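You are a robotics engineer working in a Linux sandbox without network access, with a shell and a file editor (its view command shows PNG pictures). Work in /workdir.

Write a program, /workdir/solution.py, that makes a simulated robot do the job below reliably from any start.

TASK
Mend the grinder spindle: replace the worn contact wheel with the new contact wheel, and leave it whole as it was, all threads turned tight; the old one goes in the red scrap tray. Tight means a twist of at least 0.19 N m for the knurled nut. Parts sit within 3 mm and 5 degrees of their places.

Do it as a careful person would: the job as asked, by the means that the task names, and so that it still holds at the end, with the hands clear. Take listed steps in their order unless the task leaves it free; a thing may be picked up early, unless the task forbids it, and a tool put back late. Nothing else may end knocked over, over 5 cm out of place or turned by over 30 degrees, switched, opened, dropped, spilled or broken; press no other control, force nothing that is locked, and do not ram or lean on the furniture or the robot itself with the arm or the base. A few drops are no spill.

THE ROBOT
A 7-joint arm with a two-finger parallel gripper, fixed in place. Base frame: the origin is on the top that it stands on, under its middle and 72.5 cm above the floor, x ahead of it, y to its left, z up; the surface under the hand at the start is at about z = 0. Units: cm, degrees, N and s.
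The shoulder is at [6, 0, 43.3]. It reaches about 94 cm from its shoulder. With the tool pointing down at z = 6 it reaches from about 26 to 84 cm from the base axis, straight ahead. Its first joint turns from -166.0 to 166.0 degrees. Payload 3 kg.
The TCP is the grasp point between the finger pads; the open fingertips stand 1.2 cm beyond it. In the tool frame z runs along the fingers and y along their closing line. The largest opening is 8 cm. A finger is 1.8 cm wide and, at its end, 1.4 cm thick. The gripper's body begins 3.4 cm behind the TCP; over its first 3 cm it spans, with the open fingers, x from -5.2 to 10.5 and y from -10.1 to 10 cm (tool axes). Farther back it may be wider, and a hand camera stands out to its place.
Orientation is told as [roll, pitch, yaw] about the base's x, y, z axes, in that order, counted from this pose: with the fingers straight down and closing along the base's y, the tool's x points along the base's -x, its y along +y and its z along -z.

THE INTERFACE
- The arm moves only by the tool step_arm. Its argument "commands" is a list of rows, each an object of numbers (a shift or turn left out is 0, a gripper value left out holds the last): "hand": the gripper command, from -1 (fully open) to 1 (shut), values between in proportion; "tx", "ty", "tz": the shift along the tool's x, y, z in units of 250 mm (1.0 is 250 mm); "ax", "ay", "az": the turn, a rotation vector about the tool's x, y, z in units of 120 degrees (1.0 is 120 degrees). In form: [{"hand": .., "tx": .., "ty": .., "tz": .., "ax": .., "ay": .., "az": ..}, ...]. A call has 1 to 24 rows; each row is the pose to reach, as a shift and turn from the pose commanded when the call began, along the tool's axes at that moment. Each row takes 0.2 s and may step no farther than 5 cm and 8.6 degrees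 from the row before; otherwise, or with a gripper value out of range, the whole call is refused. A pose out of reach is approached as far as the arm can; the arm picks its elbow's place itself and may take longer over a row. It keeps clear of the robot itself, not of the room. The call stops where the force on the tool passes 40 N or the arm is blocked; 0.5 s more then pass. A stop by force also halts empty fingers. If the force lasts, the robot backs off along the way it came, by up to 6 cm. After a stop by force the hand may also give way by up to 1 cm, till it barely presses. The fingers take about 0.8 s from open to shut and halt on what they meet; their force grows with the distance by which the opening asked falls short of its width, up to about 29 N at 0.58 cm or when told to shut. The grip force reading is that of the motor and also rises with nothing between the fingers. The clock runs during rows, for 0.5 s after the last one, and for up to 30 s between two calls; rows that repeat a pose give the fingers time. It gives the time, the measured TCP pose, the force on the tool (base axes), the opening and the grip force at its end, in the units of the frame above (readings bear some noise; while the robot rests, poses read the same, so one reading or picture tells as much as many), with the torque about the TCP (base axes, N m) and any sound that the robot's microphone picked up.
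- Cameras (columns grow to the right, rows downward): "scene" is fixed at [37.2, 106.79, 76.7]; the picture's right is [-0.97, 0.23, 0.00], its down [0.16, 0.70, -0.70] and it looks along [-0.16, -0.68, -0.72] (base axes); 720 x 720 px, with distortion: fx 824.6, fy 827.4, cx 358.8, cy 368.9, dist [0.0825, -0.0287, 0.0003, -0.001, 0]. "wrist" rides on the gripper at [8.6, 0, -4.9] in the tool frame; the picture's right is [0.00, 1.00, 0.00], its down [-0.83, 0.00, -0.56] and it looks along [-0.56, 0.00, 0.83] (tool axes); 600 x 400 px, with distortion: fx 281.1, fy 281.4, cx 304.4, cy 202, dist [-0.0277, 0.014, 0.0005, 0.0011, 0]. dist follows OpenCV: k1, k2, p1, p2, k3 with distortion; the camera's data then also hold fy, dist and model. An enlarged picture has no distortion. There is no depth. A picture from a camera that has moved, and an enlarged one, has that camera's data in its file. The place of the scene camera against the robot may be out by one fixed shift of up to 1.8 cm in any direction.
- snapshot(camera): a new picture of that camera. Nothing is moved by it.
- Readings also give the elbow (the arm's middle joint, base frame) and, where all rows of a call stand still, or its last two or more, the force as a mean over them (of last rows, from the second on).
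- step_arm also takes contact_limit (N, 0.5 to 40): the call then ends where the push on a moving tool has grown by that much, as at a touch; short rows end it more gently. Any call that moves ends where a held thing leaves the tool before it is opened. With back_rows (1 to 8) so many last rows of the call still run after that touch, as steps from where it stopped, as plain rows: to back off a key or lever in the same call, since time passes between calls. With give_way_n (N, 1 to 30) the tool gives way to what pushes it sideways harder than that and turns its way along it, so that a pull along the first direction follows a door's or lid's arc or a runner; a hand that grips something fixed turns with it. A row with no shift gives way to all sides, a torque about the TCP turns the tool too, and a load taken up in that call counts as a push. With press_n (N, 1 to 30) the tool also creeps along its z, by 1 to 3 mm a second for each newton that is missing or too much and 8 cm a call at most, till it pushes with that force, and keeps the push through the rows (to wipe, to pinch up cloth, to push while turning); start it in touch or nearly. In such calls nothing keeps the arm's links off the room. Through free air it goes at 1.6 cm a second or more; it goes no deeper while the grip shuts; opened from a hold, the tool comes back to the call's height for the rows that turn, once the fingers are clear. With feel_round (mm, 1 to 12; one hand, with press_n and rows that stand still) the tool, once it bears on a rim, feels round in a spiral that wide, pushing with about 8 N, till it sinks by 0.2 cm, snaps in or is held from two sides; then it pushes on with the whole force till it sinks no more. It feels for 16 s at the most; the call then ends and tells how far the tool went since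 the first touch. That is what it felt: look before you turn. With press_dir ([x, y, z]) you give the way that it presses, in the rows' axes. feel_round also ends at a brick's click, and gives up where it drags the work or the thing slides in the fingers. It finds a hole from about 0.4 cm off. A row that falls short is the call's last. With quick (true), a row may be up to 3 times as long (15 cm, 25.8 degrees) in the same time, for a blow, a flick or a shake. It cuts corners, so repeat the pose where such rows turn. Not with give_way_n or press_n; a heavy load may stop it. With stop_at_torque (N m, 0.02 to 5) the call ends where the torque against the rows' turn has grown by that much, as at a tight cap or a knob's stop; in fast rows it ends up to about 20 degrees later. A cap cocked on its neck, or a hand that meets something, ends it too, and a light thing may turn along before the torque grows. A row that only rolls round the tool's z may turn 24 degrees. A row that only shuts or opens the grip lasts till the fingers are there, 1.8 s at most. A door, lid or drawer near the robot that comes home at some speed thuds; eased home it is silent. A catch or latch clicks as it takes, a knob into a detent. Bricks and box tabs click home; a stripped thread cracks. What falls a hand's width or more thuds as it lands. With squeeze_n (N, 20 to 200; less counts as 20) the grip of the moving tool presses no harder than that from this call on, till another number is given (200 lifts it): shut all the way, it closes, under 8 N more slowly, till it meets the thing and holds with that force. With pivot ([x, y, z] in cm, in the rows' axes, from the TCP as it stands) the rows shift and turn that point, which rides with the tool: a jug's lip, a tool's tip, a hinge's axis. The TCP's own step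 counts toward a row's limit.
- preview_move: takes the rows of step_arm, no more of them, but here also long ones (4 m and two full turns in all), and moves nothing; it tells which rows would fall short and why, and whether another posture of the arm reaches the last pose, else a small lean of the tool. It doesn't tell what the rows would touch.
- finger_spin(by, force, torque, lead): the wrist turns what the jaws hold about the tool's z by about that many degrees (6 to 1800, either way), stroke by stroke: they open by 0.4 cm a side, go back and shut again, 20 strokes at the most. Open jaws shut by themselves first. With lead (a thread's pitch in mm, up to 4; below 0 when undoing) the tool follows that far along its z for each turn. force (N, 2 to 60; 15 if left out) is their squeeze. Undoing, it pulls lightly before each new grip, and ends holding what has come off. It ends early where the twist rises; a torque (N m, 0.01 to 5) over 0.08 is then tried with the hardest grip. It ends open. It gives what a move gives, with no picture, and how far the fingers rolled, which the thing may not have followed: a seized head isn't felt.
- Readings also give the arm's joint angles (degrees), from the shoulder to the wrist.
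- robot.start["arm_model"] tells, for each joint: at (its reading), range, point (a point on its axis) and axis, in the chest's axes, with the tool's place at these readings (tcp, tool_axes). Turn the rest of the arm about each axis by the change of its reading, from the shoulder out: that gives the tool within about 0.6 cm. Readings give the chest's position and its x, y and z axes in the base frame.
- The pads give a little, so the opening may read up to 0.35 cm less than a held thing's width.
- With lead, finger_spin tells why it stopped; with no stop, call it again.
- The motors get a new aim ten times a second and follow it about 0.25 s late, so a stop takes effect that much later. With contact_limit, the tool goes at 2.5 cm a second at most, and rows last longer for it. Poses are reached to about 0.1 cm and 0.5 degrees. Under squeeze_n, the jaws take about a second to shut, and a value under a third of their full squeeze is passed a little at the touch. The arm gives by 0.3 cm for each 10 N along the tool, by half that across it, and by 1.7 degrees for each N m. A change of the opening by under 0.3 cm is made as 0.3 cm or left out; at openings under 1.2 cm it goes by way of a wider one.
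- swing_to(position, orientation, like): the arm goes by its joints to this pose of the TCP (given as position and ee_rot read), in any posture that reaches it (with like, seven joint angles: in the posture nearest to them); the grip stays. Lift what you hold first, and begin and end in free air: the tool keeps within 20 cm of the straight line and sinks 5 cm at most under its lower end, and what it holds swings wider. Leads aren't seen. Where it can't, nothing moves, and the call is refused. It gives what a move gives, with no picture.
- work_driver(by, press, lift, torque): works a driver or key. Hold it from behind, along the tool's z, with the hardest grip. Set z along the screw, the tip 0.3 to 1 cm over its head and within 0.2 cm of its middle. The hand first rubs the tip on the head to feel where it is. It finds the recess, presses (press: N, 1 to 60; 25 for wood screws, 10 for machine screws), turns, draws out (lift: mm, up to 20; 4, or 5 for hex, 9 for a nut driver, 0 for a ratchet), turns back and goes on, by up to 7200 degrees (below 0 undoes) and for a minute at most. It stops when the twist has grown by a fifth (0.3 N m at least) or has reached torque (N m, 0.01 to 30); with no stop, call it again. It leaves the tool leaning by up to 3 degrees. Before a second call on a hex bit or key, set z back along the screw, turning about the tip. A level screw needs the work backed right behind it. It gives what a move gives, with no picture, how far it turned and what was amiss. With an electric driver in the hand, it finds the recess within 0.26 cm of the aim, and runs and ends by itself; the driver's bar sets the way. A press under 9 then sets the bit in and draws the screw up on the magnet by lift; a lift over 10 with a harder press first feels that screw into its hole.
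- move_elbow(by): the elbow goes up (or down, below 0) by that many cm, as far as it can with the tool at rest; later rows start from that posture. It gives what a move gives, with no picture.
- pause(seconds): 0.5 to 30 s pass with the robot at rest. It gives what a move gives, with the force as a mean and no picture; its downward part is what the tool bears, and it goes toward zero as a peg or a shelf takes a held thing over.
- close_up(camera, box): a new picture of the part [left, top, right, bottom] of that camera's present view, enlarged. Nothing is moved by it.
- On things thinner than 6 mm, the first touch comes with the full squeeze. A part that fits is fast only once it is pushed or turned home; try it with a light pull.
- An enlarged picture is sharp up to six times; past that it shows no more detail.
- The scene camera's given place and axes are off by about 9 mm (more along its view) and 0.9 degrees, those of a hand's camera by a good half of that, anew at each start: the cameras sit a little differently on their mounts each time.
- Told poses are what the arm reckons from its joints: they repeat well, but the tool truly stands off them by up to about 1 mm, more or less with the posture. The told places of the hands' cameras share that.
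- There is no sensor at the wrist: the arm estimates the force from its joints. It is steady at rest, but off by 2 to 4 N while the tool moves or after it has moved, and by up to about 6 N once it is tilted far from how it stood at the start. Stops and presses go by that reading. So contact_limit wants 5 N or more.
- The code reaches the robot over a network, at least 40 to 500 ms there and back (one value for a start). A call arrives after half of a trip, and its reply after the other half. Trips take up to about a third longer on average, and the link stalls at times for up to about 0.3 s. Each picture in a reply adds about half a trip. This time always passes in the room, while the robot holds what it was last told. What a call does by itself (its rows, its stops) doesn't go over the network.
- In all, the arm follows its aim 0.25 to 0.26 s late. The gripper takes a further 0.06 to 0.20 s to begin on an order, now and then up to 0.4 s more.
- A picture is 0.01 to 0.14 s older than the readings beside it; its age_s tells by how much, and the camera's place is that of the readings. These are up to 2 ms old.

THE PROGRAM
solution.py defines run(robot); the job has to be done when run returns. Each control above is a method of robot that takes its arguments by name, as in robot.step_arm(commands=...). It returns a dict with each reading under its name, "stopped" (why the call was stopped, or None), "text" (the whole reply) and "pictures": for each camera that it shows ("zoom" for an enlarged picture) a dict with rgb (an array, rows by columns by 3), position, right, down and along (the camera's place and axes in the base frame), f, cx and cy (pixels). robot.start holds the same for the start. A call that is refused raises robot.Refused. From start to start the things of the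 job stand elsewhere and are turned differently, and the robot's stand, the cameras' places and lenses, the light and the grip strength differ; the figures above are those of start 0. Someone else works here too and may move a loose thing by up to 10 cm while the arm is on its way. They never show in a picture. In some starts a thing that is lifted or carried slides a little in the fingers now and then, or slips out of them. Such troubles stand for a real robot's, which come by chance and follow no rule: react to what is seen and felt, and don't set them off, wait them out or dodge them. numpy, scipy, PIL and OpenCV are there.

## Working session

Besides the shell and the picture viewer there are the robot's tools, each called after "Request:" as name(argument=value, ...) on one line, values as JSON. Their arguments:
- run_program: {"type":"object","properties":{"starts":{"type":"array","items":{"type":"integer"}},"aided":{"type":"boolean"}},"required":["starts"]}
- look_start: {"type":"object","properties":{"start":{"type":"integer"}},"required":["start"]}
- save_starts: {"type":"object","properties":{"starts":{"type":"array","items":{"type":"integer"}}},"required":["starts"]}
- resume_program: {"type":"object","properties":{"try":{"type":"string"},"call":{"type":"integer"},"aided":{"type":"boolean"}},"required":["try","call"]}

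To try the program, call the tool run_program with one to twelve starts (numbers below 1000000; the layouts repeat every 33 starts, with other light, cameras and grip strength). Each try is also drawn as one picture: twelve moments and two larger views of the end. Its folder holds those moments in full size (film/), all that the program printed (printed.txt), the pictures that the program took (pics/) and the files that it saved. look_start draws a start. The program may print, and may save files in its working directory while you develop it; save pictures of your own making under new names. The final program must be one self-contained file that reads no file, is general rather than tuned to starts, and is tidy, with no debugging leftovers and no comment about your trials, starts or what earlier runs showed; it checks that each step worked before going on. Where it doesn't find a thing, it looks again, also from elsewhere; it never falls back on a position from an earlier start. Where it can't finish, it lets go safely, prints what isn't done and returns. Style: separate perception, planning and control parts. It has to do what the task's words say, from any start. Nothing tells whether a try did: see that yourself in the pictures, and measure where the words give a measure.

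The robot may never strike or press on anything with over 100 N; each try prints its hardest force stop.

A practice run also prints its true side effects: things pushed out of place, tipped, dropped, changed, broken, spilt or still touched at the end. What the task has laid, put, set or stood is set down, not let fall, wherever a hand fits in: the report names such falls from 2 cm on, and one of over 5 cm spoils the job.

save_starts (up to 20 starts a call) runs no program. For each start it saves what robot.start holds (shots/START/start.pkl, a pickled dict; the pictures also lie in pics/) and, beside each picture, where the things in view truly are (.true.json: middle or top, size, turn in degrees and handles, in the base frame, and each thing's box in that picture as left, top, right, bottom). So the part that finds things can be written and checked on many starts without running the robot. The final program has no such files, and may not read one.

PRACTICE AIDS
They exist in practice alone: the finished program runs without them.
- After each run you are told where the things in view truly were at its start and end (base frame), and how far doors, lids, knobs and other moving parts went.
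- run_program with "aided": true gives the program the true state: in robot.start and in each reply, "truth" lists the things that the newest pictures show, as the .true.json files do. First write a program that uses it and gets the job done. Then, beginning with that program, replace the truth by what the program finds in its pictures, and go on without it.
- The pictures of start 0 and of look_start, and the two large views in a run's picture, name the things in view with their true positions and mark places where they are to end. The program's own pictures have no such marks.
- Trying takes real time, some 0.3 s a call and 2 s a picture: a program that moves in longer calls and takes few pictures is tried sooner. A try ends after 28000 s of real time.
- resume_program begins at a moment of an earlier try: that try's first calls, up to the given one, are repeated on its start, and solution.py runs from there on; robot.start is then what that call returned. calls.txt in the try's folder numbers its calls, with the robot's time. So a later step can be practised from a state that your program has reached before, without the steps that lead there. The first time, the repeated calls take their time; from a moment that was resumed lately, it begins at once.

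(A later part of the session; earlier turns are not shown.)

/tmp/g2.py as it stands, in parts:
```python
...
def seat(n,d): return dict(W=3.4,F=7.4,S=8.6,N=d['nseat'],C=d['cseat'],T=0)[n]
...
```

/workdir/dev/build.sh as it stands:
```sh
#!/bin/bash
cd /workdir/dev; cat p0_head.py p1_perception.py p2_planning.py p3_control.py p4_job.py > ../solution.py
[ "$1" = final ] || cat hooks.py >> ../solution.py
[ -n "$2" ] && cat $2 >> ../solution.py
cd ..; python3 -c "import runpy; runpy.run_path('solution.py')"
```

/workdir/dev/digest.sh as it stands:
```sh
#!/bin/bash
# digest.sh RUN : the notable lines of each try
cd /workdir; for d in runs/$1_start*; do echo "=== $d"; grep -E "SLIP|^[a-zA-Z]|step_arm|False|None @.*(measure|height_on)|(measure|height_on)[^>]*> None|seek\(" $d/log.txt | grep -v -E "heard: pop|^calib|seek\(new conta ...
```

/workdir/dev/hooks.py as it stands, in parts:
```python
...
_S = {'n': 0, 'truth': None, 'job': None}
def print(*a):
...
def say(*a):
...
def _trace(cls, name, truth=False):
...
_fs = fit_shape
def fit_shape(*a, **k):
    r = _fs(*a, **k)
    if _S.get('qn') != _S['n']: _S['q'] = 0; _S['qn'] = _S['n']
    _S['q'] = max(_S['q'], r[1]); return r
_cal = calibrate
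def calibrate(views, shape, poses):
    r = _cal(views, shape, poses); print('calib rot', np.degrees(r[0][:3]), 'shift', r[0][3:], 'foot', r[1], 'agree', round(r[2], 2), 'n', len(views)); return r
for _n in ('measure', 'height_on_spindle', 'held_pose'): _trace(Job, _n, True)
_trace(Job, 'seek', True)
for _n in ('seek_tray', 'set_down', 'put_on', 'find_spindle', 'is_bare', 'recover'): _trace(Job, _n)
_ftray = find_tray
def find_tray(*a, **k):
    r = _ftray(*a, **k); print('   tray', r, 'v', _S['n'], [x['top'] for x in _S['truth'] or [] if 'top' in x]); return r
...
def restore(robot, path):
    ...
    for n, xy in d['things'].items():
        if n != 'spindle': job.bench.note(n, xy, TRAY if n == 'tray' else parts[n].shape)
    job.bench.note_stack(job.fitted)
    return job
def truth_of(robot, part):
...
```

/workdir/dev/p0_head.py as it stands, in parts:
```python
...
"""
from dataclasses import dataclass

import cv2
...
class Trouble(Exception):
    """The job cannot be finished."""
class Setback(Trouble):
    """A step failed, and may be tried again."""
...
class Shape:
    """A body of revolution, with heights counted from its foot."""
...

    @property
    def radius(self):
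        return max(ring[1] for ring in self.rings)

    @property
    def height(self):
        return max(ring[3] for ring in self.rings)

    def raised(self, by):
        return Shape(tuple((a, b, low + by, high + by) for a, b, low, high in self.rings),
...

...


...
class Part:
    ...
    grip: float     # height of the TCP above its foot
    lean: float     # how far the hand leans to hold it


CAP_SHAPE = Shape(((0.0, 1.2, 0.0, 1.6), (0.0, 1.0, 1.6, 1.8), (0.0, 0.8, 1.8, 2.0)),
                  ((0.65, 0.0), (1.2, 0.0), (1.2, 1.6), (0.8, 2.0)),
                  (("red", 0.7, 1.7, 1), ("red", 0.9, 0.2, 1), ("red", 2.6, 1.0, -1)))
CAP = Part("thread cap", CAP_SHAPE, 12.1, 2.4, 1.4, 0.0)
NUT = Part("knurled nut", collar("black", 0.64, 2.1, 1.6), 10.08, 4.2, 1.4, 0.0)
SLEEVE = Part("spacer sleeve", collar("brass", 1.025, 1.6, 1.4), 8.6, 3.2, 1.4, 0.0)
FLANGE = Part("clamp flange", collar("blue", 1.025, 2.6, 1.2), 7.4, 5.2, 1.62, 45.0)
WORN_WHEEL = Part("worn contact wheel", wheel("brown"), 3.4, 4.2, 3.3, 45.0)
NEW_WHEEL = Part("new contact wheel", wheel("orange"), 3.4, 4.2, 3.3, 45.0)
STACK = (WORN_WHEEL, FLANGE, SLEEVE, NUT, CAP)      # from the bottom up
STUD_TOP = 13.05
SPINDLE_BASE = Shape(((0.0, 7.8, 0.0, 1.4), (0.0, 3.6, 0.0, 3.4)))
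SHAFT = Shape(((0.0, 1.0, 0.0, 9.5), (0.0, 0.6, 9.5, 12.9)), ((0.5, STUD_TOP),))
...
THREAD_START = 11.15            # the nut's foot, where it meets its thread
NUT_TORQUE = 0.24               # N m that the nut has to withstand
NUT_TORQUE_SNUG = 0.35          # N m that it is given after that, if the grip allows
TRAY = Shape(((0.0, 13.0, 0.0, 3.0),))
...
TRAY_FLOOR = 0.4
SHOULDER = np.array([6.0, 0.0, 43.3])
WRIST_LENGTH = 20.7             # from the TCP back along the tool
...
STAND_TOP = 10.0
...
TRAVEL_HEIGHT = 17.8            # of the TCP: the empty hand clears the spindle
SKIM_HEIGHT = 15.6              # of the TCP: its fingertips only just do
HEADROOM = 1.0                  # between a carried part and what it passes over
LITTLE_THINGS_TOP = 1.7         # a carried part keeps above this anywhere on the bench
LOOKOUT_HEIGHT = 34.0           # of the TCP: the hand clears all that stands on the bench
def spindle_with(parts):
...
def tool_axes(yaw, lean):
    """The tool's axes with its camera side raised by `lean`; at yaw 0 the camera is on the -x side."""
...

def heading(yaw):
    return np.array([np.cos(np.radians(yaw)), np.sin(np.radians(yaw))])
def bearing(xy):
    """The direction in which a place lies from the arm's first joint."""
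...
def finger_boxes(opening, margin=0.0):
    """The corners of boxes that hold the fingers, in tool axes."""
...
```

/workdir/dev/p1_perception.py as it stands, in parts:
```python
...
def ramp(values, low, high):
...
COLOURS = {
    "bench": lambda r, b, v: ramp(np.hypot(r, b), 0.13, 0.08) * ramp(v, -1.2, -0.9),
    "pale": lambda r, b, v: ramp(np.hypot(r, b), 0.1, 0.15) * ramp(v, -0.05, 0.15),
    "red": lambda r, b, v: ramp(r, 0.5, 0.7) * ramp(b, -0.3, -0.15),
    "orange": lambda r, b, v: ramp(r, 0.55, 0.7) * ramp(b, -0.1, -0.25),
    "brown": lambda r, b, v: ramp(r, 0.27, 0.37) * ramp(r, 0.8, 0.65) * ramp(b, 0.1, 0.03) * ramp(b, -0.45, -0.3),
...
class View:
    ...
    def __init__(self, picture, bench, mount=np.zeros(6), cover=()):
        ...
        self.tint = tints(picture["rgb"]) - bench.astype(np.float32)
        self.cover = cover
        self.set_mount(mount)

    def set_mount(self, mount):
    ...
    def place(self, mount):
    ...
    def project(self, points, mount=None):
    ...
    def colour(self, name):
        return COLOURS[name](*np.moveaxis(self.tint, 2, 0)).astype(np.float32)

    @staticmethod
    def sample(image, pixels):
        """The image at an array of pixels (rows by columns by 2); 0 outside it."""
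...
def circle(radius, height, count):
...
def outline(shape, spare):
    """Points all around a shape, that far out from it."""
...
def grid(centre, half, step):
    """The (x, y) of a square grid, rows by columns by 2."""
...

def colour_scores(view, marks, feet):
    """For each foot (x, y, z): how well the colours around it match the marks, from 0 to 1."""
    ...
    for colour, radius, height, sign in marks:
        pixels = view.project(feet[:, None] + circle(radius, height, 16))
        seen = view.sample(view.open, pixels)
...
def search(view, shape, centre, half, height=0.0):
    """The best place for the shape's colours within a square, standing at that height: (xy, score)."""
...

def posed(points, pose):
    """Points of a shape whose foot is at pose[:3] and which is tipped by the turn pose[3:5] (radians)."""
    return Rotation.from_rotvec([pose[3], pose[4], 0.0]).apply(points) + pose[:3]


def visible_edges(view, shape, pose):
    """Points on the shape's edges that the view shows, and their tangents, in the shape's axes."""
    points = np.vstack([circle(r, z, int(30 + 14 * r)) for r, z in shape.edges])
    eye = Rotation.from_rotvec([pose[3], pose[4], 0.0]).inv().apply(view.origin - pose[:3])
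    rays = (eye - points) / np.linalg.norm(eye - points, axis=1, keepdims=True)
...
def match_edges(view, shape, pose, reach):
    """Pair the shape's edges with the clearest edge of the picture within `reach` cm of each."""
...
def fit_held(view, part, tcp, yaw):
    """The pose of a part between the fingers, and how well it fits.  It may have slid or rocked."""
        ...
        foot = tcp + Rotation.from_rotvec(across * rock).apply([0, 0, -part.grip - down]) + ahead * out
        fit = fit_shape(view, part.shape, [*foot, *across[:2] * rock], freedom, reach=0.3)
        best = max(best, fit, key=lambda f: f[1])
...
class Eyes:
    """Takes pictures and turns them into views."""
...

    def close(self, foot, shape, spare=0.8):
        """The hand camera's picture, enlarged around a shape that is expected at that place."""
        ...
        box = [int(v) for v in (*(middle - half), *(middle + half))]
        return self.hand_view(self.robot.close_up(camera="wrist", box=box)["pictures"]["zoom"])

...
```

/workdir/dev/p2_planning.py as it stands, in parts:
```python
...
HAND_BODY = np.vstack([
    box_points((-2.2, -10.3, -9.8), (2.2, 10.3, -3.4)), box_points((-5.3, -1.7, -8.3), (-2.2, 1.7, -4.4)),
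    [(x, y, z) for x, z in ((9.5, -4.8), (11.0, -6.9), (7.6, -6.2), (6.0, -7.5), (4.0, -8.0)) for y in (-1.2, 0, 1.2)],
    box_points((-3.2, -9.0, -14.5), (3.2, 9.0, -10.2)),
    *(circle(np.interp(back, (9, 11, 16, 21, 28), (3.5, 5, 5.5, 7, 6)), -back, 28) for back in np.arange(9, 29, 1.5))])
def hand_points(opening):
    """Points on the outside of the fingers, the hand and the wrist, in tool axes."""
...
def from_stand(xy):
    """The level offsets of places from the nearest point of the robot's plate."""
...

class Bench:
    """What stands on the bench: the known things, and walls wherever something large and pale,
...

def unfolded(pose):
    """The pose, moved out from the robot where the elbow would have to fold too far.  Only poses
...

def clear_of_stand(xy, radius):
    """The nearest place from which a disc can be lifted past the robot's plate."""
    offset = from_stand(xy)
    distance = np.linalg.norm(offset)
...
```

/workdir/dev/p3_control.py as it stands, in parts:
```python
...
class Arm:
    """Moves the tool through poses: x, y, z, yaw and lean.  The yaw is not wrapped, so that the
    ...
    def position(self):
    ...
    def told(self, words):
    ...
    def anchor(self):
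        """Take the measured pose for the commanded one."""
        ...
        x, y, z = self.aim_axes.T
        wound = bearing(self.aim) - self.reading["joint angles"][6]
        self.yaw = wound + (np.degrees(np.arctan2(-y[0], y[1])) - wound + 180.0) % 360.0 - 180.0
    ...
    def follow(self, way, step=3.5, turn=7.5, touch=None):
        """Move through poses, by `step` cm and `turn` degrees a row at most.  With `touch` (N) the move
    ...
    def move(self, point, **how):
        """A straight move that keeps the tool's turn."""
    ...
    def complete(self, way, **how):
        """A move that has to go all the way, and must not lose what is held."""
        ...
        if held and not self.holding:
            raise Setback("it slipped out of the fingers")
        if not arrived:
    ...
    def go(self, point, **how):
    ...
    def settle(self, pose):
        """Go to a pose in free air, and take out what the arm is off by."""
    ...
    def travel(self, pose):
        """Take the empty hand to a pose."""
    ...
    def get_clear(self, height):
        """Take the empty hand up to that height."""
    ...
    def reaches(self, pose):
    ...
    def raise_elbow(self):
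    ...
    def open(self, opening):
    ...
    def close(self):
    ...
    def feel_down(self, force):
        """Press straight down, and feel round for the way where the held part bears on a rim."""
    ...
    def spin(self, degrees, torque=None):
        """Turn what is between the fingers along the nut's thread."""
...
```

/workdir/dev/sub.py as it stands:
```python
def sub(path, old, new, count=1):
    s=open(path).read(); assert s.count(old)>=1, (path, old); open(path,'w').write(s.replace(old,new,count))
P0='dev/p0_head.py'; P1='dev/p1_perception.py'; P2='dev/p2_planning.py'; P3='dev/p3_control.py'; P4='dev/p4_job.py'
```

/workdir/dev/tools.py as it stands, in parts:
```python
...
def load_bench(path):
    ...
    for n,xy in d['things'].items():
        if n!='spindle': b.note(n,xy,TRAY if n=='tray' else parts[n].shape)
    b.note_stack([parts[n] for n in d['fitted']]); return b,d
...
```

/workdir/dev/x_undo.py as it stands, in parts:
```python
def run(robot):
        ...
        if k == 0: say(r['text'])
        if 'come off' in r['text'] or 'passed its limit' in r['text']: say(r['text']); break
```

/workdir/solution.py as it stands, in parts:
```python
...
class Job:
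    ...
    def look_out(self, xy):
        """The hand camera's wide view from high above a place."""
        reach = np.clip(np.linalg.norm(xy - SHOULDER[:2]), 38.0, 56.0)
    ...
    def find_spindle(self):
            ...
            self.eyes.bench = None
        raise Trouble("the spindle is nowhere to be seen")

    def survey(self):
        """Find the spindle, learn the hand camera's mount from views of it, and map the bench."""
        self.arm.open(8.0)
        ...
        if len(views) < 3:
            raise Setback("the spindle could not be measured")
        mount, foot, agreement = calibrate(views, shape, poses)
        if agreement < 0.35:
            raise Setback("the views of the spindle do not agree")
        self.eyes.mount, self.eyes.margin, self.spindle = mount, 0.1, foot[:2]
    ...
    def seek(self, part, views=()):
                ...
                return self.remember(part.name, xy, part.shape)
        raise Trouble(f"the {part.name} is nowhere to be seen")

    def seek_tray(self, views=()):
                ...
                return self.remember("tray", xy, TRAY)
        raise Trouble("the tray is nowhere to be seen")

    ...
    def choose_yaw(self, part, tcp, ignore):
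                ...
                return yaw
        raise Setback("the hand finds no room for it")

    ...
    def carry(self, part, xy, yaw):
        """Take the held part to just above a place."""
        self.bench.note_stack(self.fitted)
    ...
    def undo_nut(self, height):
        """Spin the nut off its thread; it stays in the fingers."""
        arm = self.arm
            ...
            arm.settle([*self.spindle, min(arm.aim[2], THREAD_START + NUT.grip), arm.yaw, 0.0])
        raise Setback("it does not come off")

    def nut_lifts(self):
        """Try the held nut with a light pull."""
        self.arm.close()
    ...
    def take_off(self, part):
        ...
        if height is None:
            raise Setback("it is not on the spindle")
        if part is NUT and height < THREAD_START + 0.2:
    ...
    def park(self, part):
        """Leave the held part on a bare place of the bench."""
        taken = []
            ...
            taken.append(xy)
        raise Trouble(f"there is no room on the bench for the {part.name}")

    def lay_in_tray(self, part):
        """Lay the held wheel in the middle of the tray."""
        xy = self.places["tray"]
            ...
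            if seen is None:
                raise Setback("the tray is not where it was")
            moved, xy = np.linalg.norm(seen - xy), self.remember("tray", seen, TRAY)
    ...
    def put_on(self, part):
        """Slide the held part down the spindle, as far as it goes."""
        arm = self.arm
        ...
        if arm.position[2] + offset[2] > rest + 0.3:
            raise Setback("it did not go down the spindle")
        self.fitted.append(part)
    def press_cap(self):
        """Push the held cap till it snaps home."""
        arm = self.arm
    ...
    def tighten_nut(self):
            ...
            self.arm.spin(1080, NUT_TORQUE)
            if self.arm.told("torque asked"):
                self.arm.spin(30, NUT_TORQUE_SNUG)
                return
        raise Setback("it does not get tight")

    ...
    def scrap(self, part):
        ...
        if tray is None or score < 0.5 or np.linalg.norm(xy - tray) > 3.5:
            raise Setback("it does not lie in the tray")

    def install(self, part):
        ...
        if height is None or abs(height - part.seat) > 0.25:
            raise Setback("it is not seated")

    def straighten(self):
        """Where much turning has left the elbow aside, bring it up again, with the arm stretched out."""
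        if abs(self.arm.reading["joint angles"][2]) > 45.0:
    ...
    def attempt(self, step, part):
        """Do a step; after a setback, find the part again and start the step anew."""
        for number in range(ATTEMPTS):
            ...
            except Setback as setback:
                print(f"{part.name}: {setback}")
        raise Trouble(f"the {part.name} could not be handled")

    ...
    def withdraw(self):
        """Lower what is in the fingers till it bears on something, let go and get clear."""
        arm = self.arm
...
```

```bash
cd /workdir; python3 - <<'EOF'
exec(open('dev/sub.py').read())
# ---------- head
sub(P0,"from dataclasses import dataclass\n","from dataclasses import dataclass, replace\n")
sub(P0,'''    def raised(self, by):''','''    @property
    def reversible(self):
        return len(self.rings) == 1

    def raised(self, by):''')
sub(P0,'''    lean: float     # how far the hand leans to hold it
''','''    lean: float     # how far the hand leans to hold it
    slack: float = 2.2      # how much wider the fingers open for it

    @property
    def opening(self):
        return min(self.width + self.slack, 7.8)
''')
sub(P0,'''def heading(yaw):''','''def tipping(pose):
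    """A thing's pose is the place of its foot and the turn (about x and y, radians) that tips it."""
    return Rotation.from_rotvec([pose[3], pose[4], 0.0])


def posed(points, pose):
    return tipping(pose).apply(points) + pose[:3]


def heading(yaw):''')
# ---------- perception
sub(P1,'''def posed(points, pose):
    """Points of a shape whose foot is at pose[:3] and which is tipped by the turn pose[3:5] (radians)."""
    return Rotation.from_rotvec([pose[3], pose[4], 0.0]).apply(points) + pose[:3]


''','')
sub(P1,"Rotation.from_rotvec([pose[3], pose[4], 0.0]).inv()","tipping(pose).inv()")
sub(P1,'''        self.cover = cover
''','''        self.cover = cover
        self.colours = {}
''')
sub(P1,'''        return COLOURS[name](*np.moveaxis(self.tint, 2, 0)).astype(np.float32)
''','''        if name not in self.colours:
            self.colours[name] = COLOURS[name](*np.moveaxis(self.tint, 2, 0)).astype(np.float32)
        return self.colours[name]
''')
sub(P1,"def colour_scores(view, marks, feet):","def colour_scores(view, marks, feet, tip=Rotation.identity()):")
sub(P1,"feet[:, None] + circle(radius, height, 16))","feet[:, None] + tip.apply(circle(radius, height, 16)))")
sub(P1,'''def find_tray(''','''def sightings(view, shape, feet):
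    """For each foot: how much it looks as if the shape lay there, any way up, with the bench around it."""
    bench = colour_scores(view, [("bench", shape.radius + 4.5, 0.0, 1)], feet)
    return colour_scores(view, shape.marks, feet) * ramp(bench, 0.05, 0.35)


def find_tray(''')
s=open(P1).read(); a=s.index("def fit_shape("); b=s.index("def calibrate(")
s=s[:a]+'''def fit_shape(views, shape, pose, freedom, reach=0.4):
    """Move the shape along the rows of `freedom` (each a typical change of its pose) till its edges
    lie on those of the pictures.  Gives the pose and the share of the edges that were then found."""
    def misses(amounts):
        return np.concatenate([m.weights * m.misses(start + amounts @ freedom) / (span / 4) for m in matches]
                              + [0.5 * amounts])

    start = pose = np.asarray(pose, float)
    found = np.zeros(len(freedom))
    for span in (reach, reach, reach / 2, reach / 2, 0.1, 0.07):
        matches = [m for m in (match_edges(view, shape, pose, span) for view in views) if m]
        if not matches:
            return start, 0.0
        found = least_squares(misses, found, loss="cauchy", max_nfev=12).x
        pose = start + found @ freedom
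    return pose, float(np.concatenate([(np.abs(m.misses(pose)) < 0.045) * m.weights for m in matches]).mean())


UPRIGHT = np.eye(5)[:3] * 0.4                   # the freedom of a thing that stands level
LOOSE = np.diag([0.4, 0.4, 0.4, 0.2, 0.2])      # and of one that lies anyhow


def fit_loose(views, shape, middle):
    """The pose of a shape that lies any way up with its middle near a place, and how well it fits."""
    scatter = np.random.default_rng(0).normal(0.0, (1.0, 1.0, 1.5), (400, 3))
    best = (None, 0.0)
    for tilt, count in ((0, 1), (178, 1), (90, 16), (30, 8), (60, 12), (135, 8)):
        for turn in circle(np.radians(tilt), 0.0, count):
            tip = Rotation.from_rotvec(turn)
            foot = middle - tip.apply([0, 0, shape.height / 2])
            for spread in (1.2, 0.5, 0.2):
                feet = foot + spread * scatter
                scores = sum(colour_scores(view, shape.marks, feet, tip) for view in views)
                foot = feet[np.argsort(-scores)[:8]].mean(axis=0)
            pose, quality = fit_shape(views, shape, [*foot, *turn[:2]], LOOSE, reach=0.5)
            if quality > best[1] and posed(outline(shape, 0.0), pose)[:, 2].min() > -0.25:
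                best = (pose, quality)
        if best[1] > 0.8 and tilt:
            break
    return best


'''+s[b:]
open(P1,'w').write(s)
sub(P1,"fit_shape(view, part.shape, [*foot","fit_shape([view], part.shape, [*foot")
sub(P1,'''    def close(self, foot, shape, spare=0.8):''','''    def close(self, foot, shape, spare=0.8, cover=()):''')
sub(P1,'''box=box)["pictures"]["zoom"])''','''box=box)["pictures"]["zoom"], cover)''')
# ---------- planning
s=open(P2).read()
a=s.index("class Bench:"); b=s.index("def unfolded(")
s=s[:a]+'''def stands_upright(shape, pose):
    up = tipping(pose).apply([0, 0, 1])[2]
    return (abs(up) if shape.reversible else up) > 0.996 and posed(outline(shape, 0.0), pose)[:, 2].min() < 0.25


def righting(shape, axis, yaw, lean):
    """For a shape that is gripped with its axis pointing so: the lean at which the hand then holds it
    most nearly upright, and by how many degrees it is still tipped."""
    leans = np.array(sorted(range(-20, 46, 5), key=lambda other: abs(other - lean)), float)
    ups = np.array([tool_axes(yaw, other)[2] for other in leans]) @ (axis @ tool_axes(yaw, lean))
    tips = np.degrees(np.arccos(np.clip(np.abs(ups) if shape.reversible else ups, -1.0, 1.0))).round(-1)
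    return leans[tips.argmin()], tips.min()


class Bench:
    """What stands on the bench: the known things, and walls wherever something large and pale,
    such as the leaflet, hides it."""
    HALF = 70
    WALL_HEIGHT = 28.0
    ROUGH = ("base", "tray")    # square things, known only by the circle around them

    def __init__(self, spindle):
        self.spindle = spindle
        self.cells = grid(spindle, self.HALF, 1.0)
        self.bare = np.zeros(self.cells.shape[:2], bool)
        self.pale = np.zeros(self.cells.shape[:2], bool)
        self.low = np.linalg.norm(from_stand(self.cells), axis=2) < 2.0
        self.things = {}
        self.setbacks = []      # the poses of the hand at which the present step has failed
        self.note("base", spindle, SPINDLE_BASE)
        self.note_stack(STACK)

    def note_stack(self, parts):
        self.note("spindle", self.spindle, spindle_with(parts))

    def note(self, name, xy, shape):
        self.things[name] = (np.array(xy, float), shape)
        self.low |= np.linalg.norm(self.cells - xy, axis=2) < shape.radius + 3.0

    def forget(self, name):
        self.things.pop(name, None)

    def rule_out(self, xy):
        self.bare &= np.linalg.norm(self.cells - xy, axis=2) > 3.0

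    def shown(self, view, colour):
        pixels = view.project(np.dstack([self.cells, np.zeros(self.bare.shape)]))
        return view.sample(view.colour(colour) * view.open, pixels) > 0.5

    def add_view(self, view):
        self.bare |= self.shown(view, "bench")
        self.pale |= self.shown(view, "pale")

    def add_rough_view(self, view):
        self.bare |= self.distance_map(self.shown(view, "bench")) > 1.5

    def walls(self):
        unknown = ~(self.bare | self.low)
        patches = cv2.blur((self.pale & unknown).astype(np.float32), (7, 7)) > 0.6
        return unknown & (self.distance_map(~patches) < 10.0)

    def distance_map(self, free):
        free = cv2.medianBlur(free.astype(np.uint8), 3)
        return cv2.distanceTransform(free, cv2.DIST_L2, 5) - cv2.distanceTransform(1 - free, cv2.DIST_L2, 5)

    def at(self, image, xy):
        index = np.clip(np.round(xy - self.cells[0, 0]).astype(int), 0, 2 * self.HALF)
        return image[index[..., 1], index[..., 0]]

    def columns(self, xy, ignore):
        """For each ring of the known things: how far outside it the places are, and its top."""
        yield np.linalg.norm(from_stand(xy), axis=-1), STAND_TOP
        for name, (middle, shape) in self.things.items():
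            if name not in ignore:
                distance = np.linalg.norm(xy - middle, axis=-1)
                yield from ((distance - radius, top) for _, radius, _, top in shape.rings)

    def tops(self, xy, spare, ignore=()):
        """The height of the highest thing within `spare` of each place."""
        return np.max([top * (gap < spare) for gap, top in self.columns(xy, ignore)], axis=0)

    def clearance(self, points, ignore):
        """For each set of points (sets by points by 3): how near it comes to anything, from above."""
        xy, z = points[..., :2], points[..., 2]
        gaps = [np.maximum(self.at(self.distance_map(~self.walls()), xy) - 1.0, z - self.WALL_HEIGHT),
                np.linalg.norm(xy - SHOULDER[:2], axis=-1) - 9.0,
                *(np.maximum(gap, z - top) for gap, top in self.columns(xy, ignore))]
        return np.min(gaps, axis=0).min(axis=-1)

    def overhang(self, points):
        """For each set of points: how far it stands out over ground that has not been seen."""
        return np.maximum(-self.at(self.distance_map(self.bare | self.low), points[..., :2]), 0.0).max(axis=-1)

    def failures(self, xy, yaws):
        """For each yaw: how often the hand has failed near that place, turned like that."""
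        return sum(np.abs(yaws - pose[3]) < 35.0 for pose in self.setbacks if np.linalg.norm(pose[:2] - xy) < 2.0)

    def is_roomy(self, part, xy):
        """Whether a part that stands there is well clear of all else, and has not given trouble."""
        return (self.tops(xy, part.shape.radius + 2.0, [part.name]) == 0.0
                and sum(np.linalg.norm(pose[:2] - xy) < 2.0 for pose in self.setbacks) < 2)

    def yaws(self, tcp, lean, opening, ignore):
        """The yaws at which the hand can come straight down to that place, the best first."""
        turns = np.arange(-80, 121, 10)
        yaws = bearing(tcp) + turns
        axes = np.array([tool_axes(yaw, lean) for yaw in yaws])
        hands = tcp + hand_points(opening) @ axes.transpose(0, 2, 1)
        room = self.clearance(hands, ignore)
        stretch = np.linalg.norm(tcp - WRIST_LENGTH * axes[:, :, 2] - SHOULDER, axis=1)
        cost = (0.02 * np.abs(turns) + np.maximum(2.8 - room, 0) ** 2 + 0.2 * np.maximum(stretch - 68.0, 0)
                + 0.06 * self.overhang(hands) + self.failures(tcp[:2], yaws))
        return [yaws[k] for k in np.argsort(cost) if room[k] > 0.3]

    def odd_grasps(self, part, pose):
        """Ways to take a part that lies anyhow, across a diameter or else by its faces, the best first.
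        Each is the pose of the hand, and the part as a lump that is held with the lean that rights it."""
        shape, axis = part.shape, tipping(pose).apply([0, 0, 1])
        middle = pose[:3] + axis * max(shape.height / 2, shape.height - 0.7)
        lowest = posed(outline(shape, 0.0), pose)[:, 2].min()
        grasps = []
        for yaw in bearing(middle) + np.arange(-110, 200, 5):
            along = abs(axis[:2] @ heading(yaw + 90))
            skew = min(along, np.sqrt(max(1.0 - along ** 2, 0.0)))
            width = part.width if along < 0.5 else shape.height
            for lean in (-30, -15, 0, 15, 30, 45) if skew < 0.12 else ():
                axes = tool_axes(yaw, lean)
                if shape.radius > 3.0 and -axis @ axes[:, 2] < 0.64:
                    continue        # the gripper's body would meet the rim
                fingers = np.vstack(finger_boxes(width + 1.2)) @ axes.T
                ground = np.maximum(self.tops(middle[:2] + fingers[:, :2], 0.1, [part.name, *self.ROUGH]), lowest)
                tcp = np.r_[middle[:2], max(middle[2], (ground - fingers[:, 2]).max() + 0.12)]
                if tcp[2] - middle[2] < 1.15:
                    grasps.append((np.r_[tcp, yaw, lean], width, skew, tcp + fingers, tcp + HAND_BODY @ axes.T))
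        if not grasps:
            return
        hands, widths, skews, fingers, bodies = map(np.array, zip(*grasps))
        room = np.minimum(self.clearance(bodies, [part.name]), 2.0 * bodies[..., 2].min(axis=1))
        leans, tips = np.array([righting(shape, axis, *hand[3:]) for hand in hands]).T
        cost = (0.05 * tips + 8.0 * skews + 0.01 * np.abs(hands[:, 3] - bearing(middle)) + 0.01 * np.abs(hands[:, 4])
                + np.maximum(2.0 - room, 0) ** 2 + 2.0 * np.maximum(0.8 - self.clearance(fingers - [0, 0, 0.1], [part.name]), 0)
                + 0.06 * self.overhang(bodies) + 2.0 * self.failures(middle[:2], hands[:, 3]))
        for k in np.argsort(cost):
            if room[k] > 0.5:
                reach = np.linalg.norm(posed(outline(shape, 0.0), pose) - hands[k, :3], axis=1).max()
                lump = Shape(((0.0, reach, 0.0, 2 * reach),))
                yield hands[k], replace(part, shape=lump, width=widths[k], grip=reach, lean=leans[k], slack=1.2)

    def lifting_place(self, xy, radius):
        """The nearest place from which a part can be lifted off the bench, past the wheel and the robot's plate."""
        for offset, spare in ((xy - self.spindle, NEW_WHEEL.shape.radius + 0.5), (from_stand(xy), 1.5)):
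            distance = np.linalg.norm(offset)
            xy = xy + (offset / distance if distance > 0.1 else heading(bearing(xy))) * max(radius + spare - distance, 0.0)
        return xy

    def parking_places(self, part):
        """Bare places where the part can be left and fetched again, the best first."""
        places = self.cells[::2, ::2].reshape(-1, 2)
        reach = np.linalg.norm(places - SHOULDER[:2], axis=1)
        good = (self.at(self.distance_map(self.bare), places) > 6.0) & (reach > 36.0) & (reach < 64.0)
        places = places[good & (self.tops(places, part.shape.radius + 5.0, [part.name]) == 0.0)]
        places = places[np.argsort(np.linalg.norm(places - self.spindle, axis=1))[:150]]
        if not len(places):
            return places
        hands = np.array([[*xy, part.grip] + hand_points(part.opening) @ tool_axes(bearing(xy), part.lean).T
                          for xy in places])
        cramped = np.maximum(2.5 - self.clearance(hands, [part.name]), 0.0)
        exposed = np.maximum(20.0 - self.at(self.distance_map(~self.walls()), places), 0.0)
        cost = (np.linalg.norm(places - self.spindle, axis=1) + 4.0 * cramped ** 2 + 0.2 * self.overhang(hands)
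                + 0.5 * exposed)
        return places[np.argsort(cost)]

    def low_way(self, begin, end, part):
        """Poses along the straight way between two, with the held part no higher than it has to be:
        the less far it can fall, the better."""
        change = np.abs(np.subtract(end, begin))
        length = np.hypot(*change[:2])
        way = np.linspace(begin, end, int(max(length / 0.4, change[3:].max() / 3.0)) + 2)
        hand = hand_points(part.width)
        underside = np.vstack([circle(r, -part.grip, 40) for r in np.linspace(0.1, part.shape.radius, 7)])
        for pose in way:
            points = np.vstack([underside, hand @ tool_axes(*pose[3:]).T])
            tops = np.maximum(self.tops(pose[:2] + points[:, :2], 0.8), LITTLE_THINGS_TOP)
            pose[2] = (tops - points[:, 2]).max() + HEADROOM
        heights = np.minimum(np.maximum.accumulate(way[:, 2]), np.maximum.accumulate(way[::-1, 2])[::-1])
        steps = np.arange(len(way)) * max(length / len(way), 0.2)
        way[:, 2] = (heights - 3.0 * np.abs(steps[:, None] - steps)).max(axis=1)
        return way


'''+s[b:]
a=s.index("\n\ndef clear_of_stand"); s=s[:a]
open(P2,'w').write(s)
EOF
cat > dev/p4_job.py <<'EOF'


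# ======================================================================================
# The job
# ======================================================================================

ATTEMPTS = 8


class Job:
    def __init__(self, robot):
        self.arm = Arm(robot)
        self.eyes = Eyes(robot, self.arm)
        self.fitted = list(STACK)       # the parts that are on the spindle
        self.places = {}                # where each loose thing was last seen
        self.in_hand = None             # the part that was last gripped, and how
        self.spindle = self.bench = None
        self.steps = [*((self.remove, part) for part in (CAP, NUT, SLEEVE, FLANGE)), (self.scrap, WORN_WHEEL),
                      *((self.install, part) for part in (NEW_WHEEL, FLANGE, SLEEVE, NUT, CAP))]

    # ---- finding things ----

    def look_out(self, xy):
        """The hand camera's wide view from high above a place."""
        reach = np.clip(np.linalg.norm(xy - SHOULDER[:2]), 38.0, 56.0)
        self.arm.get_clear(LOOKOUT_HEIGHT)
        begin = bearing(self.arm.aim)
        for yaw in np.linspace(begin, bearing(xy), int(abs(bearing(xy) - begin) / 50) + 2)[1:]:
            self.arm.follow([*SHOULDER[:2] + reach * heading(yaw), LOOKOUT_HEIGHT, yaw, 30.0])
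        view = self.eyes.wide()
        if self.bench:
            self.bench.add_view(view)
        return view

    def find_spindle(self):
        shape = spindle_with(STACK)
        for turn in (None, 0, 35, -35):
            scene = self.eyes.scene()
            guess, score = search(scene, shape, SHOULDER[:2], 70)
            if score < 0.3 or turn is not None:
                guess = SHOULDER[:2] + 45.0 * heading(turn or 0)
            self.eyes.bench = None
            view = self.look_out(guess)
            xy, score = search(view, shape, guess, 30)
            if score > 0.35:
                return xy, view, scene
        raise Trouble("the spindle is nowhere to be seen")

    def survey(self):
        """Find the spindle, learn the hand camera's mount from views of it, and map the bench."""
        self.arm.open(8.0)
        xy, overview, scene = self.find_spindle()
        shape, yaw = spindle_with(STACK), bearing(xy)
        wide, views, poses = [overview], [], []
        for turn, lean, height in ((0, 45, 19.0), (130, 0, 18.5), (-60, 0, 18.5), (0, 0, 18.5)):
            self.arm.travel([*xy, height, yaw + turn, lean])
            view = self.eyes.close([*xy, 0.0], shape, spare=0.5)
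            pose, quality = fit_shape([view], shape, [*search(view, shape, xy, 3)[0], 0, 0, 0], UPRIGHT, reach=0.5)
            wide.append(self.eyes.wide())
            if quality > 0.3:
                views.append(view)
                poses.append(pose)
        if len(views) < 3:
            raise Setback("the spindle could not be measured")
        mount, foot, agreement = calibrate(views, shape, poses)
        if agreement < 0.35:
            raise Setback("the views of the spindle do not agree")
        self.eyes.mount, self.eyes.margin, self.spindle = mount, 0.1, foot[:2]
        self.bench = Bench(self.spindle)
        for view in wide:
            view.set_mount(mount)
            self.bench.add_view(view)
        seen, score = search(scene, shape, self.spindle, 9)
        if score > 0.3:
            scene.origin[:2] += self.spindle - seen
            self.bench.add_rough_view(scene)
        self.remember(NEW_WHEEL.name, next(self.seek(NEW_WHEEL, 0.6, wide))[:2], NEW_WHEEL.shape)
        self.seek_tray(wide)

    def remember(self, name, xy, shape):
        self.places[name] = xy
        self.bench.note(name, xy, shape)
        return xy

    def looks(self, around, views=()):
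        """The views given, then one from above a place, then more from all around it.  The hand stays
        near the spindle, where there is sure to be room for it."""
        yield from views
        for aside, turn in ((0, 0), (16, 90), (16, -90), (16, 0), (16, 180)):
            offset = around + aside * heading(bearing(around) + turn) - self.spindle
            yield self.look_out(self.spindle + offset * 22.0 / max(np.linalg.norm(offset), 22.0))

    def seek(self, part, least, views=()):
        """The places (x, y, z) where a part seems to lie, for as long as more are asked for."""
        around = self.places.get(part.name, self.spindle)
        places = grid(around, 40, 0.5).reshape(-1, 2)
        feet = np.c_[places, self.bench.tops(places, 0.0, [part.name, *Bench.ROUGH])]
        untried = np.ones(len(feet), bool)
        for view in self.looks(around, views):
            scores = sightings(view, part.shape, feet)
            for _ in range(3):
                likely = untried & (scores > least)
                if likely.any():
                    foot = feet[likely][(scores - 0.01 * np.linalg.norm(places - around, axis=1))[likely].argmax()]
                    yield foot
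                    untried &= np.linalg.norm(places - foot[:2], axis=1) > 2.5
        raise Trouble(f"the {part.name} is nowhere to be seen")

    def seek_tray(self, views=()):
        around = self.places.get("tray", self.spindle)
        for view in self.looks(around, views):
            xy = find_tray(view, around, 45)
            if xy is not None:
                return self.remember("tray", xy, TRAY)
        raise Trouble("the tray is nowhere to be seen")

    def look_round(self, part, foot):
        """Close views of a place from up to three sides."""
        above = np.r_[foot[:2], TRAVEL_HEIGHT]
        yaws = sorted(self.bench.yaws(above, 0.0, 8.0, ["spindle"]))
        higher = [outline(Shape((ring,)), 0.1) + [*self.spindle, 0.0]
                  for ring in spindle_with(self.fitted).rings if ring[2] > foot[2] + 1.0]
        views = []
        for yaw in sorted({yaws[0], yaws[len(yaws) // 2], yaws[-1]}) if yaws else ():
            if self.arm.reaches([*above, yaw, 0.0]):
                self.arm.travel([*above, yaw, 0.0])
                views.append(self.eyes.close(foot, part.shape, spare=3.0, cover=higher))
        return views

    def locate(self, part):
        """The pose of a loose part, wherever and however it lies."""
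        self.arm.open(8.0)
        for foot in self.seek(part, 0.25):
            views = self.look_round(part, foot)
            pose, quality = fit_loose(views, part.shape, foot + [0, 0, part.shape.height / 2]) if views else (None, 0.0)
            if quality > 0.6:
                self.places[part.name] = pose[:2]
                return pose

    def measure(self, part, xy):
        """The exact place of a part that stands on the bench near there."""
        view = self.eyes.close([*xy, 0.0], part.shape, spare=1.5)
        xy, score = search(view, part.shape, xy, 2.5)
        pose, quality = fit_shape([view], part.shape, [*xy, 0, 0, 0], UPRIGHT * [[1], [1], [0.02]])
        if score < 0.4 or quality < 0.5:
            raise Setback("it does not stand where it was")
        return pose[:2]

    def height_on_spindle(self, part):
        """The height of the part's foot on the spindle, or None where it is not at or near its seat."""
        self.arm.travel([*self.spindle, TRAVEL_HEIGHT, self.spindle_yaw(part), part.lean])
        shape = part.shape + Shape(SHAFT.raised(-part.seat).rings)
        view = self.eyes.close([*self.spindle, part.seat], part.shape, spare=1.2)
        fits = [fit_shape([view], shape, [*self.spindle, part.seat + rise, 0, 0], UPRIGHT * [[0.05], [0.05], [1]])
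                for rise in (0.0, 0.5, 1.0, -0.5)]
        pose, quality = max(fits, key=lambda fit: fit[1])
        colour = colour_scores(view, [mark for mark in part.shape.marks if mark[3] > 0], pose[None, :3])[0]
        if quality < 0.4 or colour < 0.4 or np.linalg.norm(pose[:2] - self.spindle) > 0.3:
            return None
        return pose[2]

    def held_pose(self, part):
        """Where the held part's foot is from the TCP, and by how many degrees it has rocked.  Where that
        cannot be made out, it is taken to hang edge down."""
        if part.shape.edges:
            view = self.eyes.close(self.arm.position - [0, 0, part.grip], part.shape)
            pose, quality = fit_held(view, part, self.arm.position, self.arm.yaw)
            if quality > 0.4:
                return pose[:3] - self.arm.position, float(np.degrees(pose[3:] @ heading(self.arm.yaw + 90)))
        return np.array([0.0, 0.0, -1.3]), 90.0

    def is_bare(self, xy, part):
        """With the part in hand above a place: whether nothing is seen to lie there."""
        view = self.eyes.wide(part)
        self.bench.add_view(view)
        rings = [circle(r, 0.0, 24) for r in np.linspace(0.5, part.shape.radius + 3.0, 6)]
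        pixels = view.project(np.vstack(rings) + [*xy, 0.0])[None]
        seen = view.sample(view.open, pixels) > 0.99
        return (view.sample(view.colour("bench"), pixels)[seen] < 0.3).sum() <= 3

    # ---- handling ----

    def yaw_for(self, part, tcp, ignore=()):
        """The best yaw at which the hand has room for the part there and reaches it, or None."""
        yaws = self.bench.yaws(np.array(tcp), part.lean, part.opening, [part.name, *ignore])
        return next((yaw for yaw in yaws[:12] if self.arm.reaches([*tcp, yaw, part.lean])), None)

    def choose_yaw(self, part, tcp, ignore=()):
        yaw = self.yaw_for(part, tcp, ignore)
        if yaw is None:
            raise Setback("the hand finds no room for it")
        return yaw

    def spindle_yaw(self, part):
        return self.choose_yaw(part, [*self.spindle, part.seat + part.grip], ["spindle"])

    def set_fitted(self, part, fitted):
        self.fitted = [other for other in self.fitted if other is not part] + [part] * fitted
        self.bench.note_stack(self.fitted)

    def carry(self, part, xy, yaw):
        """Take the held part to just above a place."""
        way = self.bench.low_way(self.arm.pose, [*xy, 0.0, yaw, part.lean], part)
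        self.arm.rise(way[0, 2], step=1.0)
        self.arm.complete(way, step=1.2, turn=5.0)
        self.arm.settle(way[-1])

    def grasp(self, part, foot):
        """Lower the open fingers around a part, and shut them."""
        arm = self.arm
        arm.open(part.opening)
        heights = np.minimum(min(arm.aim[2], SKIM_HEIGHT), (SKIM_HEIGHT, foot[2] + part.shape.height + 2.0))
        arm.complete([[*foot[:2], z, arm.yaw, arm.lean] for z in heights], step=2.0)
        arm.go([*foot[:2], foot[2] + part.grip], step=0.4, touch=8.0)
        arm.close()
        if abs(arm.opening - part.width + 0.1) > 0.35:
            arm.open(part.opening)
            raise Setback("the fingers missed it")
        self.in_hand = part

    def grasp_loose(self, part, foot):
        """Grasp a part that is not on the spindle, and draw it out from under what overhangs it."""
        self.grasp(part, foot)
        self.bench.forget(part.name)
        clear = self.bench.lifting_place(foot[:2], part.shape.radius)
        if self.arm.aim[2] < NEW_WHEEL.seat + 1.0 and np.linalg.norm(clear - foot[:2]) > 0.1:
            self.arm.rise(self.arm.aim[2] + 0.6, step=0.3)
            self.arm.go([*clear, self.arm.aim[2]], step=1.0)

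    def let_go(self, part):
        self.arm.open(part.opening)
        self.arm.rise(min(self.arm.aim[2] + 2.0, SKIM_HEIGHT), step=1.0)
        self.arm.get_clear(TRAVEL_HEIGHT)

    def undo_nut(self, height):
        """Spin the nut off its thread; it stays in the fingers."""
        arm = self.arm
        self.grasp(NUT, [*self.spindle, height - 0.15])
        for _ in range(6):
            arm.spin(-1440)
            if arm.holding and (arm.told("come off") or self.nut_lifts()):
                arm.close()
                arm.rise(arm.aim[2] + 0.5, step=0.25, touch=18.0)
                arm.complete([*arm.aim, min(arm.yaw, bearing(arm.aim) + 150.0), 0.0])
                return
            arm.open(NUT.opening)
            arm.settle([*self.spindle, min(arm.aim[2], THREAD_START + NUT.grip), arm.yaw, 0.0])
        raise Setback("it does not come off")

    def nut_lifts(self):
        """Try the held nut with a light pull."""
        self.arm.close()
        return self.arm.move(self.arm.aim + [0, 0, 0.8], step=0.15, touch=10.0) and self.arm.holding

    def take_off(self, part):
        height = self.height_on_spindle(part)
        if height is None:
            raise Setback("it is not on the spindle")
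        if part is NUT and height < THREAD_START + 0.2:
            self.undo_nut(height)
        else:
            self.grasp(part, [*self.spindle, height if abs(height - part.seat) > 0.25 else part.seat])
        self.set_fitted(part, False)
        self.lift_off(part)

    def lift_off(self, part):
        self.arm.rise(STUD_TOP + part.grip + HEADROOM, step=0.5, touch=18.0)

    def pick_up(self, part):
        """Take a part that stands on the bench."""
        self.arm.open(8.0)
        for _ in range(4):
            guess = self.places[part.name]
            yaw = self.choose_yaw(part, [*guess, part.grip])
            self.arm.travel([*guess, part.grip + part.shape.radius + 3.0, yaw, part.lean])
            xy = self.remember(part.name, self.measure(part, guess), part.shape)
            if np.linalg.norm(xy - guess) < 1.5:
                self.arm.settle([*xy, self.arm.aim[2], yaw, part.lean])
                return self.grasp_loose(part, np.r_[xy, 0.0])
        raise Setback("its place could not be measured")

    def fetch(self, part):
        if part in self.fitted:
            self.take_off(part)
        else:
            self.pick_up(part)

    def set_down(self, part, floor):
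        """Lower the held part onto what is below it and let go.  Gives the place of its foot, or None
        where something is in the way."""
        arm = self.arm
        offset, rock = self.held_pose(part)
        level = floor - offset[2]
        sag = part.shape.radius * abs(np.sin(np.radians(rock)))
        arm.go([*arm.aim[:2], min(arm.aim[2], level + sag + (3.5 if floor else 1.0))], step=2.0)
        arm.move([*arm.aim[:2], max(level - 0.15, floor + 1.3)], step=0.25, touch=6.0)
        if arm.holding and arm.position[2] > level + sag + 0.6:
            return None
        xy = arm.position[:2] + offset[:2]
        self.let_go(part)
        return xy

    def park(self, part):
        """Leave the held part on a bare place of the bench."""
        for _ in range(12):
            places = self.bench.parking_places(part)
            if not len(places):
                break
            yaw = self.yaw_for(part, [*places[0], part.grip])
            if yaw is not None:
                self.carry(part, places[0], yaw)
                xy = self.set_down(part, 0.0) if self.is_bare(places[0], part) else None
                if xy is not None:
                    return self.remember(part.name, xy, part.shape)
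            self.bench.rule_out(places[0])
        raise Trouble(f"there is no room on the bench for the {part.name}")

    def lay_in_tray(self, part):
        """Lay the held wheel in the middle of the tray."""
        xy = self.places["tray"]
        for _ in range(5):
            self.carry(part, xy, self.choose_yaw(part, [*xy, TRAY_FLOOR + part.grip], ["tray"]))
            seen = find_tray(self.eyes.wide(part), xy, 15, least=8.0)
            if seen is None:
                raise Setback("the tray is not where it was")
            moved, xy = np.linalg.norm(seen - xy), self.remember("tray", seen, TRAY)
            if moved < 1.2 and self.set_down(part, TRAY_FLOOR) is not None:
                return
        raise Setback("it could not be laid in the tray")

    def put_on(self, part):
        """Slide the held part down the spindle, as far as it goes."""
        arm = self.arm
        self.carry(part, self.spindle, self.spindle_yaw(part))
        offset, rock = self.held_pose(part)
        if abs(rock) > 4.0:
            raise Setback("it does not sit level in the fingers")
        over = self.spindle - offset[:2]
        arm.settle([*over, STUD_TOP + 0.6 - offset[2], arm.yaw, arm.lean])
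        rest = THREAD_START if part is NUT else part.seat
        arm.move([*over, rest + 0.6 - offset[2]], step=0.35, touch=9.0)
        if arm.position[2] + offset[2] < rest + 0.8:
            arm.move([*over, rest - 0.25 - offset[2]], step=0.15, touch=7.0)
        if arm.holding and arm.position[2] + offset[2] > rest + 0.2:
            arm.feel_down(9.0)
            offset = self.held_pose(part)[0] if arm.holding else offset
        if not arm.holding:
            raise Setback("it slipped out of the fingers")
        if arm.position[2] + offset[2] > rest + 0.3:
            raise Setback("it did not go down the spindle")
        self.set_fitted(part, True)

    def press_cap(self):
        """Push the held cap till it snaps home."""
        arm = self.arm
        for _ in range(3):
            if arm.told("snap") or not arm.move(arm.aim - [0, 0, 0.3], step=0.1, touch=22.0):
                return

    def tighten_nut(self):
        for _ in range(5):
            self.arm.spin(1080, NUT_TORQUE)
            if self.arm.told("torque asked"):
                self.arm.spin(30, NUT_TORQUE_SNUG)
                return
        raise Setback("it does not get tight")

    # ---- after a setback ----

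    def retrieve(self, part):
        """Find a loose part, and see to it that it stands upright where the hand has room for it."""
        self.bench.forget(part.name)
        for _ in range(5):
            pose = self.locate(part)
            if (stands_upright(part.shape, pose) and self.bench.is_roomy(part, pose[:2])
                    and self.yaw_for(part, [*pose[:2], part.grip]) is not None):
                return self.remember(part.name, pose[:2], part.shape)
            grasps = islice(self.bench.odd_grasps(part, pose), 40)
            hand, lump = next((grasp for grasp in grasps if self.arm.reaches(grasp[0])), (None, None))
            if hand is None:
                raise Trouble(f"the {part.name} lies where the hand cannot take it")
            self.arm.travel([*hand[:2], TRAVEL_HEIGHT, *hand[3:]])
            self.grasp_loose(lump, hand[:3] - [0, 0, lump.grip])
            self.park(lump)
        raise Setback("it does not stand upright")

    def recover(self, part):
        """Get the hand free, and the part onto the spindle or to a good place on the bench."""
        arm = self.arm
        at_spindle = np.linalg.norm(arm.position[:2] - self.spindle) < 5.0
        if arm.holding and part not in self.fitted:
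            if at_spindle:
                self.lift_off(self.in_hand)
            self.park(self.in_hand)
        else:
            if arm.gripped is not None:
                self.places[part.name] = arm.position[:2]
            self.let_go(part)
            if at_spindle or part in self.fitted:
                self.set_fitted(part, self.height_on_spindle(part) is not None)
        if part not in self.fitted:
            self.retrieve(part)

    # ---- the steps ----

    def remove(self, part):
        if part in self.fitted:
            self.take_off(part)
            self.park(part)

    def scrap(self, part):
        self.seek_tray()
        self.fetch(part)
        self.lay_in_tray(part)
        self.places[part.name] = self.places["tray"]
        view = self.eyes.wide()
        tray = find_tray(view, self.places["tray"], 15)
        xy, score = search(view, part.shape, self.places["tray"], 10, TRAY_FLOOR)
        if tray is None or score < 0.5 or np.linalg.norm(xy - tray) > 3.5:
            raise Setback("it does not lie in the tray")

    def install(self, part):
        self.fetch(part)
        self.put_on(part)
        if part is NUT:
            self.tighten_nut()
        if part is CAP:
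            self.press_cap()
        self.let_go(part)
        height = self.height_on_spindle(part)
        if height is None or abs(height - part.seat) > 0.25:
            raise Setback("it is not seated")

    def straighten(self):
        """Where much turning has left the elbow aside, bring it up again, with the arm stretched out."""
        if abs(self.arm.reading["joint angles"][2]) > 45.0:
            self.look_out(SHOULDER[:2] + 60.0 * heading(bearing(self.arm.aim)))
            self.arm.raise_elbow()

    def attempt(self, step, part):
        """Do a step; after a setback, find the part again and start the step anew."""
        self.bench.setbacks = []
        for number in range(ATTEMPTS):
            try:
                if number:
                    self.recover(part)
                self.straighten()
                return step(part)
            except Setback as setback:
                print(f"{part.name}: {setback}")
                self.bench.setbacks.append(self.arm.pose)
        raise Trouble(f"the {part.name} could not be handled")

    def mend(self):
        for _ in range(3):
            try:
                self.survey()
                break
            except Setback as setback:
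                print(f"survey: {setback}")
        else:
            raise Trouble("the bench could not be surveyed")
        while self.steps:
            self.attempt(*self.steps[0])
            self.steps.pop(0)
        self.arm.get_clear(25.0)

    def withdraw(self):
        """Lower what is in the fingers till it bears on something, let go and get clear."""
        arm = self.arm
        arm.anchor()
        if arm.holding:
            arm.move([*arm.aim[:2], 1.3], step=0.4, touch=6.0)
        arm.open(min(arm.opening + 2.0, 8.0))
        arm.move([*arm.aim[:2], max(arm.aim[2], 25.0)], step=1.5)


def run(robot):
    job = Job(robot)
    try:
        job.mend()
    except (Trouble, robot.Refused) as trouble:
        undone = ", ".join(f"{step.__name__} the {part.name}" for step, part in job.steps)
        print(f"Stopped: {trouble}. Not done: {undone or 'moving the hand clear'}.")
        with suppress(robot.Refused):
            job.withdraw()
EOF
python3 - <<'EOF'
exec(open('dev/sub.py').read())
sub(P0,"from dataclasses import dataclass, replace\n","from contextlib import suppress\nfrom dataclasses import dataclass, replace\nfrom itertools import islice\n")
H='dev/hooks.py'
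sub(H,"_trace(Job, 'seek', True)\n","""_trace(Job, 'locate', True); _trace(Job, 'grasp_loose'); _trace(Job, 'park'); _trace(Job, 'look_round')
_fl = fit_loose
def fit_loose(views, shape, middle):
    r = _fl(views, shape, middle); print('   loose', middle, len(views), r[0], f'q {r[1]:.2f}', '' if r[0] is None else f'tilt {np.degrees(np.hypot(*r[0][3:])):.0f}'); return r
_og = Bench.odd_grasps
def _new_og(self, part, pose):
    for k, (h, l) in enumerate(_og(self, part, pose)):
        print('   odd', k, h, f'turn {h[3] - bearing(h):.0f} width {l.width} reach {l.grip:.1f} lean {l.lean}'); yield h, l
Bench.odd_grasps = _new_og
""")
sub(H,"if n != 'spindle'","if n not in ('spindle', 'base')")
sub('dev/tools.py',"if n!='spindle'","if n not in ('spindle','base')")
EOF
cat > dev/x_drops.py <<'EOF'
_carry = Job.carry
def _drop_carry(self, part, xy, yaw):
    rng = _S.setdefault('rng', np.random.default_rng(int(abs(self.spindle[0] * 1000 + self.eyes.mount[0] * 1e6))))
    cfg = eval(open('/workdir/dev/dropcfg').read())
    arm = self.arm
    way = self.bench.low_way(arm.pose, [*xy, 0.0, yaw, part.lean], part)
    r = np.linalg.norm(way[:, :2] - self.spindle, axis=1)
    key = (part.name, self.steps[0][0].__name__)
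    if part.shape.edges and r.min() < 1.0 and key not in _S.setdefault('dropped', set()) and rng.random() < cfg['p'].get(part.name.split()[-1], 0):
        _S['dropped'].add(key)
        want = rng.uniform(*cfg['r'].get(part.name.split()[-1], (1.0, 10.0)))
        k = np.abs(r - want).argmin()
        arm.rise(way[0, 2], step=1.0); arm.complete(way[:k + 1], step=1.2, turn=5.0)
        _S['robot'].step_arm(commands=[{'hand': 1.0 - (part.width + 0.45) / 4.0}] * 3); arm.gripped = 0.0
        arm.reading = _S['robot'].pause(seconds=2.0)
        t = truth_of(_S['robot'], part)
        msg = f"DROP {key} r {r[k]:.1f} -> " + (f"r {np.linalg.norm(np.array(t['centre'][:2]) - self.spindle):.1f} z {t['centre'][2]} tilt {t['tilt']}" if t else 'unseen')
        print(msg); say(msg)
        raise Setback('it slipped out of the fingers')
    return _carry(self, part, xy, yaw)
Job.carry = _drop_carry
_run = run
def run(robot):
    _run(robot)
    say('LEFT', len(_S['job'].steps), [l.strip()[:110] for l in open('log.txt') if l.startswith('Stopped')])
EOF
echo "dict(p=dict(cap=0.4,nut=0.5,sleeve=0.5,flange=0.5,wheel=0.0), r=dict(cap=(5.5,9.0)))" > dev/dropcfg
sed -i 's/^_S = {/_S = {/' dev/hooks.py; dev/build.sh dev x_drops.py; cat dev/digest.sh
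```

```text
#!/bin/bash
# digest.sh RUN : the notable lines of each try
cd /workdir; for d in runs/$1_start*; do echo "=== $d"; grep -E "SLIP|^[a-zA-Z]|step_arm|False|None @.*(measure|height_on)|(measure|height_on)[^>]*> None|seek\(" $d/log.txt | grep -v -E "heard: pop|^calib|seek\(new contact wheel,\(\.,\.,\.,\.,\.\)" | cut -c1-${2:-170} | head -${3:-14}; done
```

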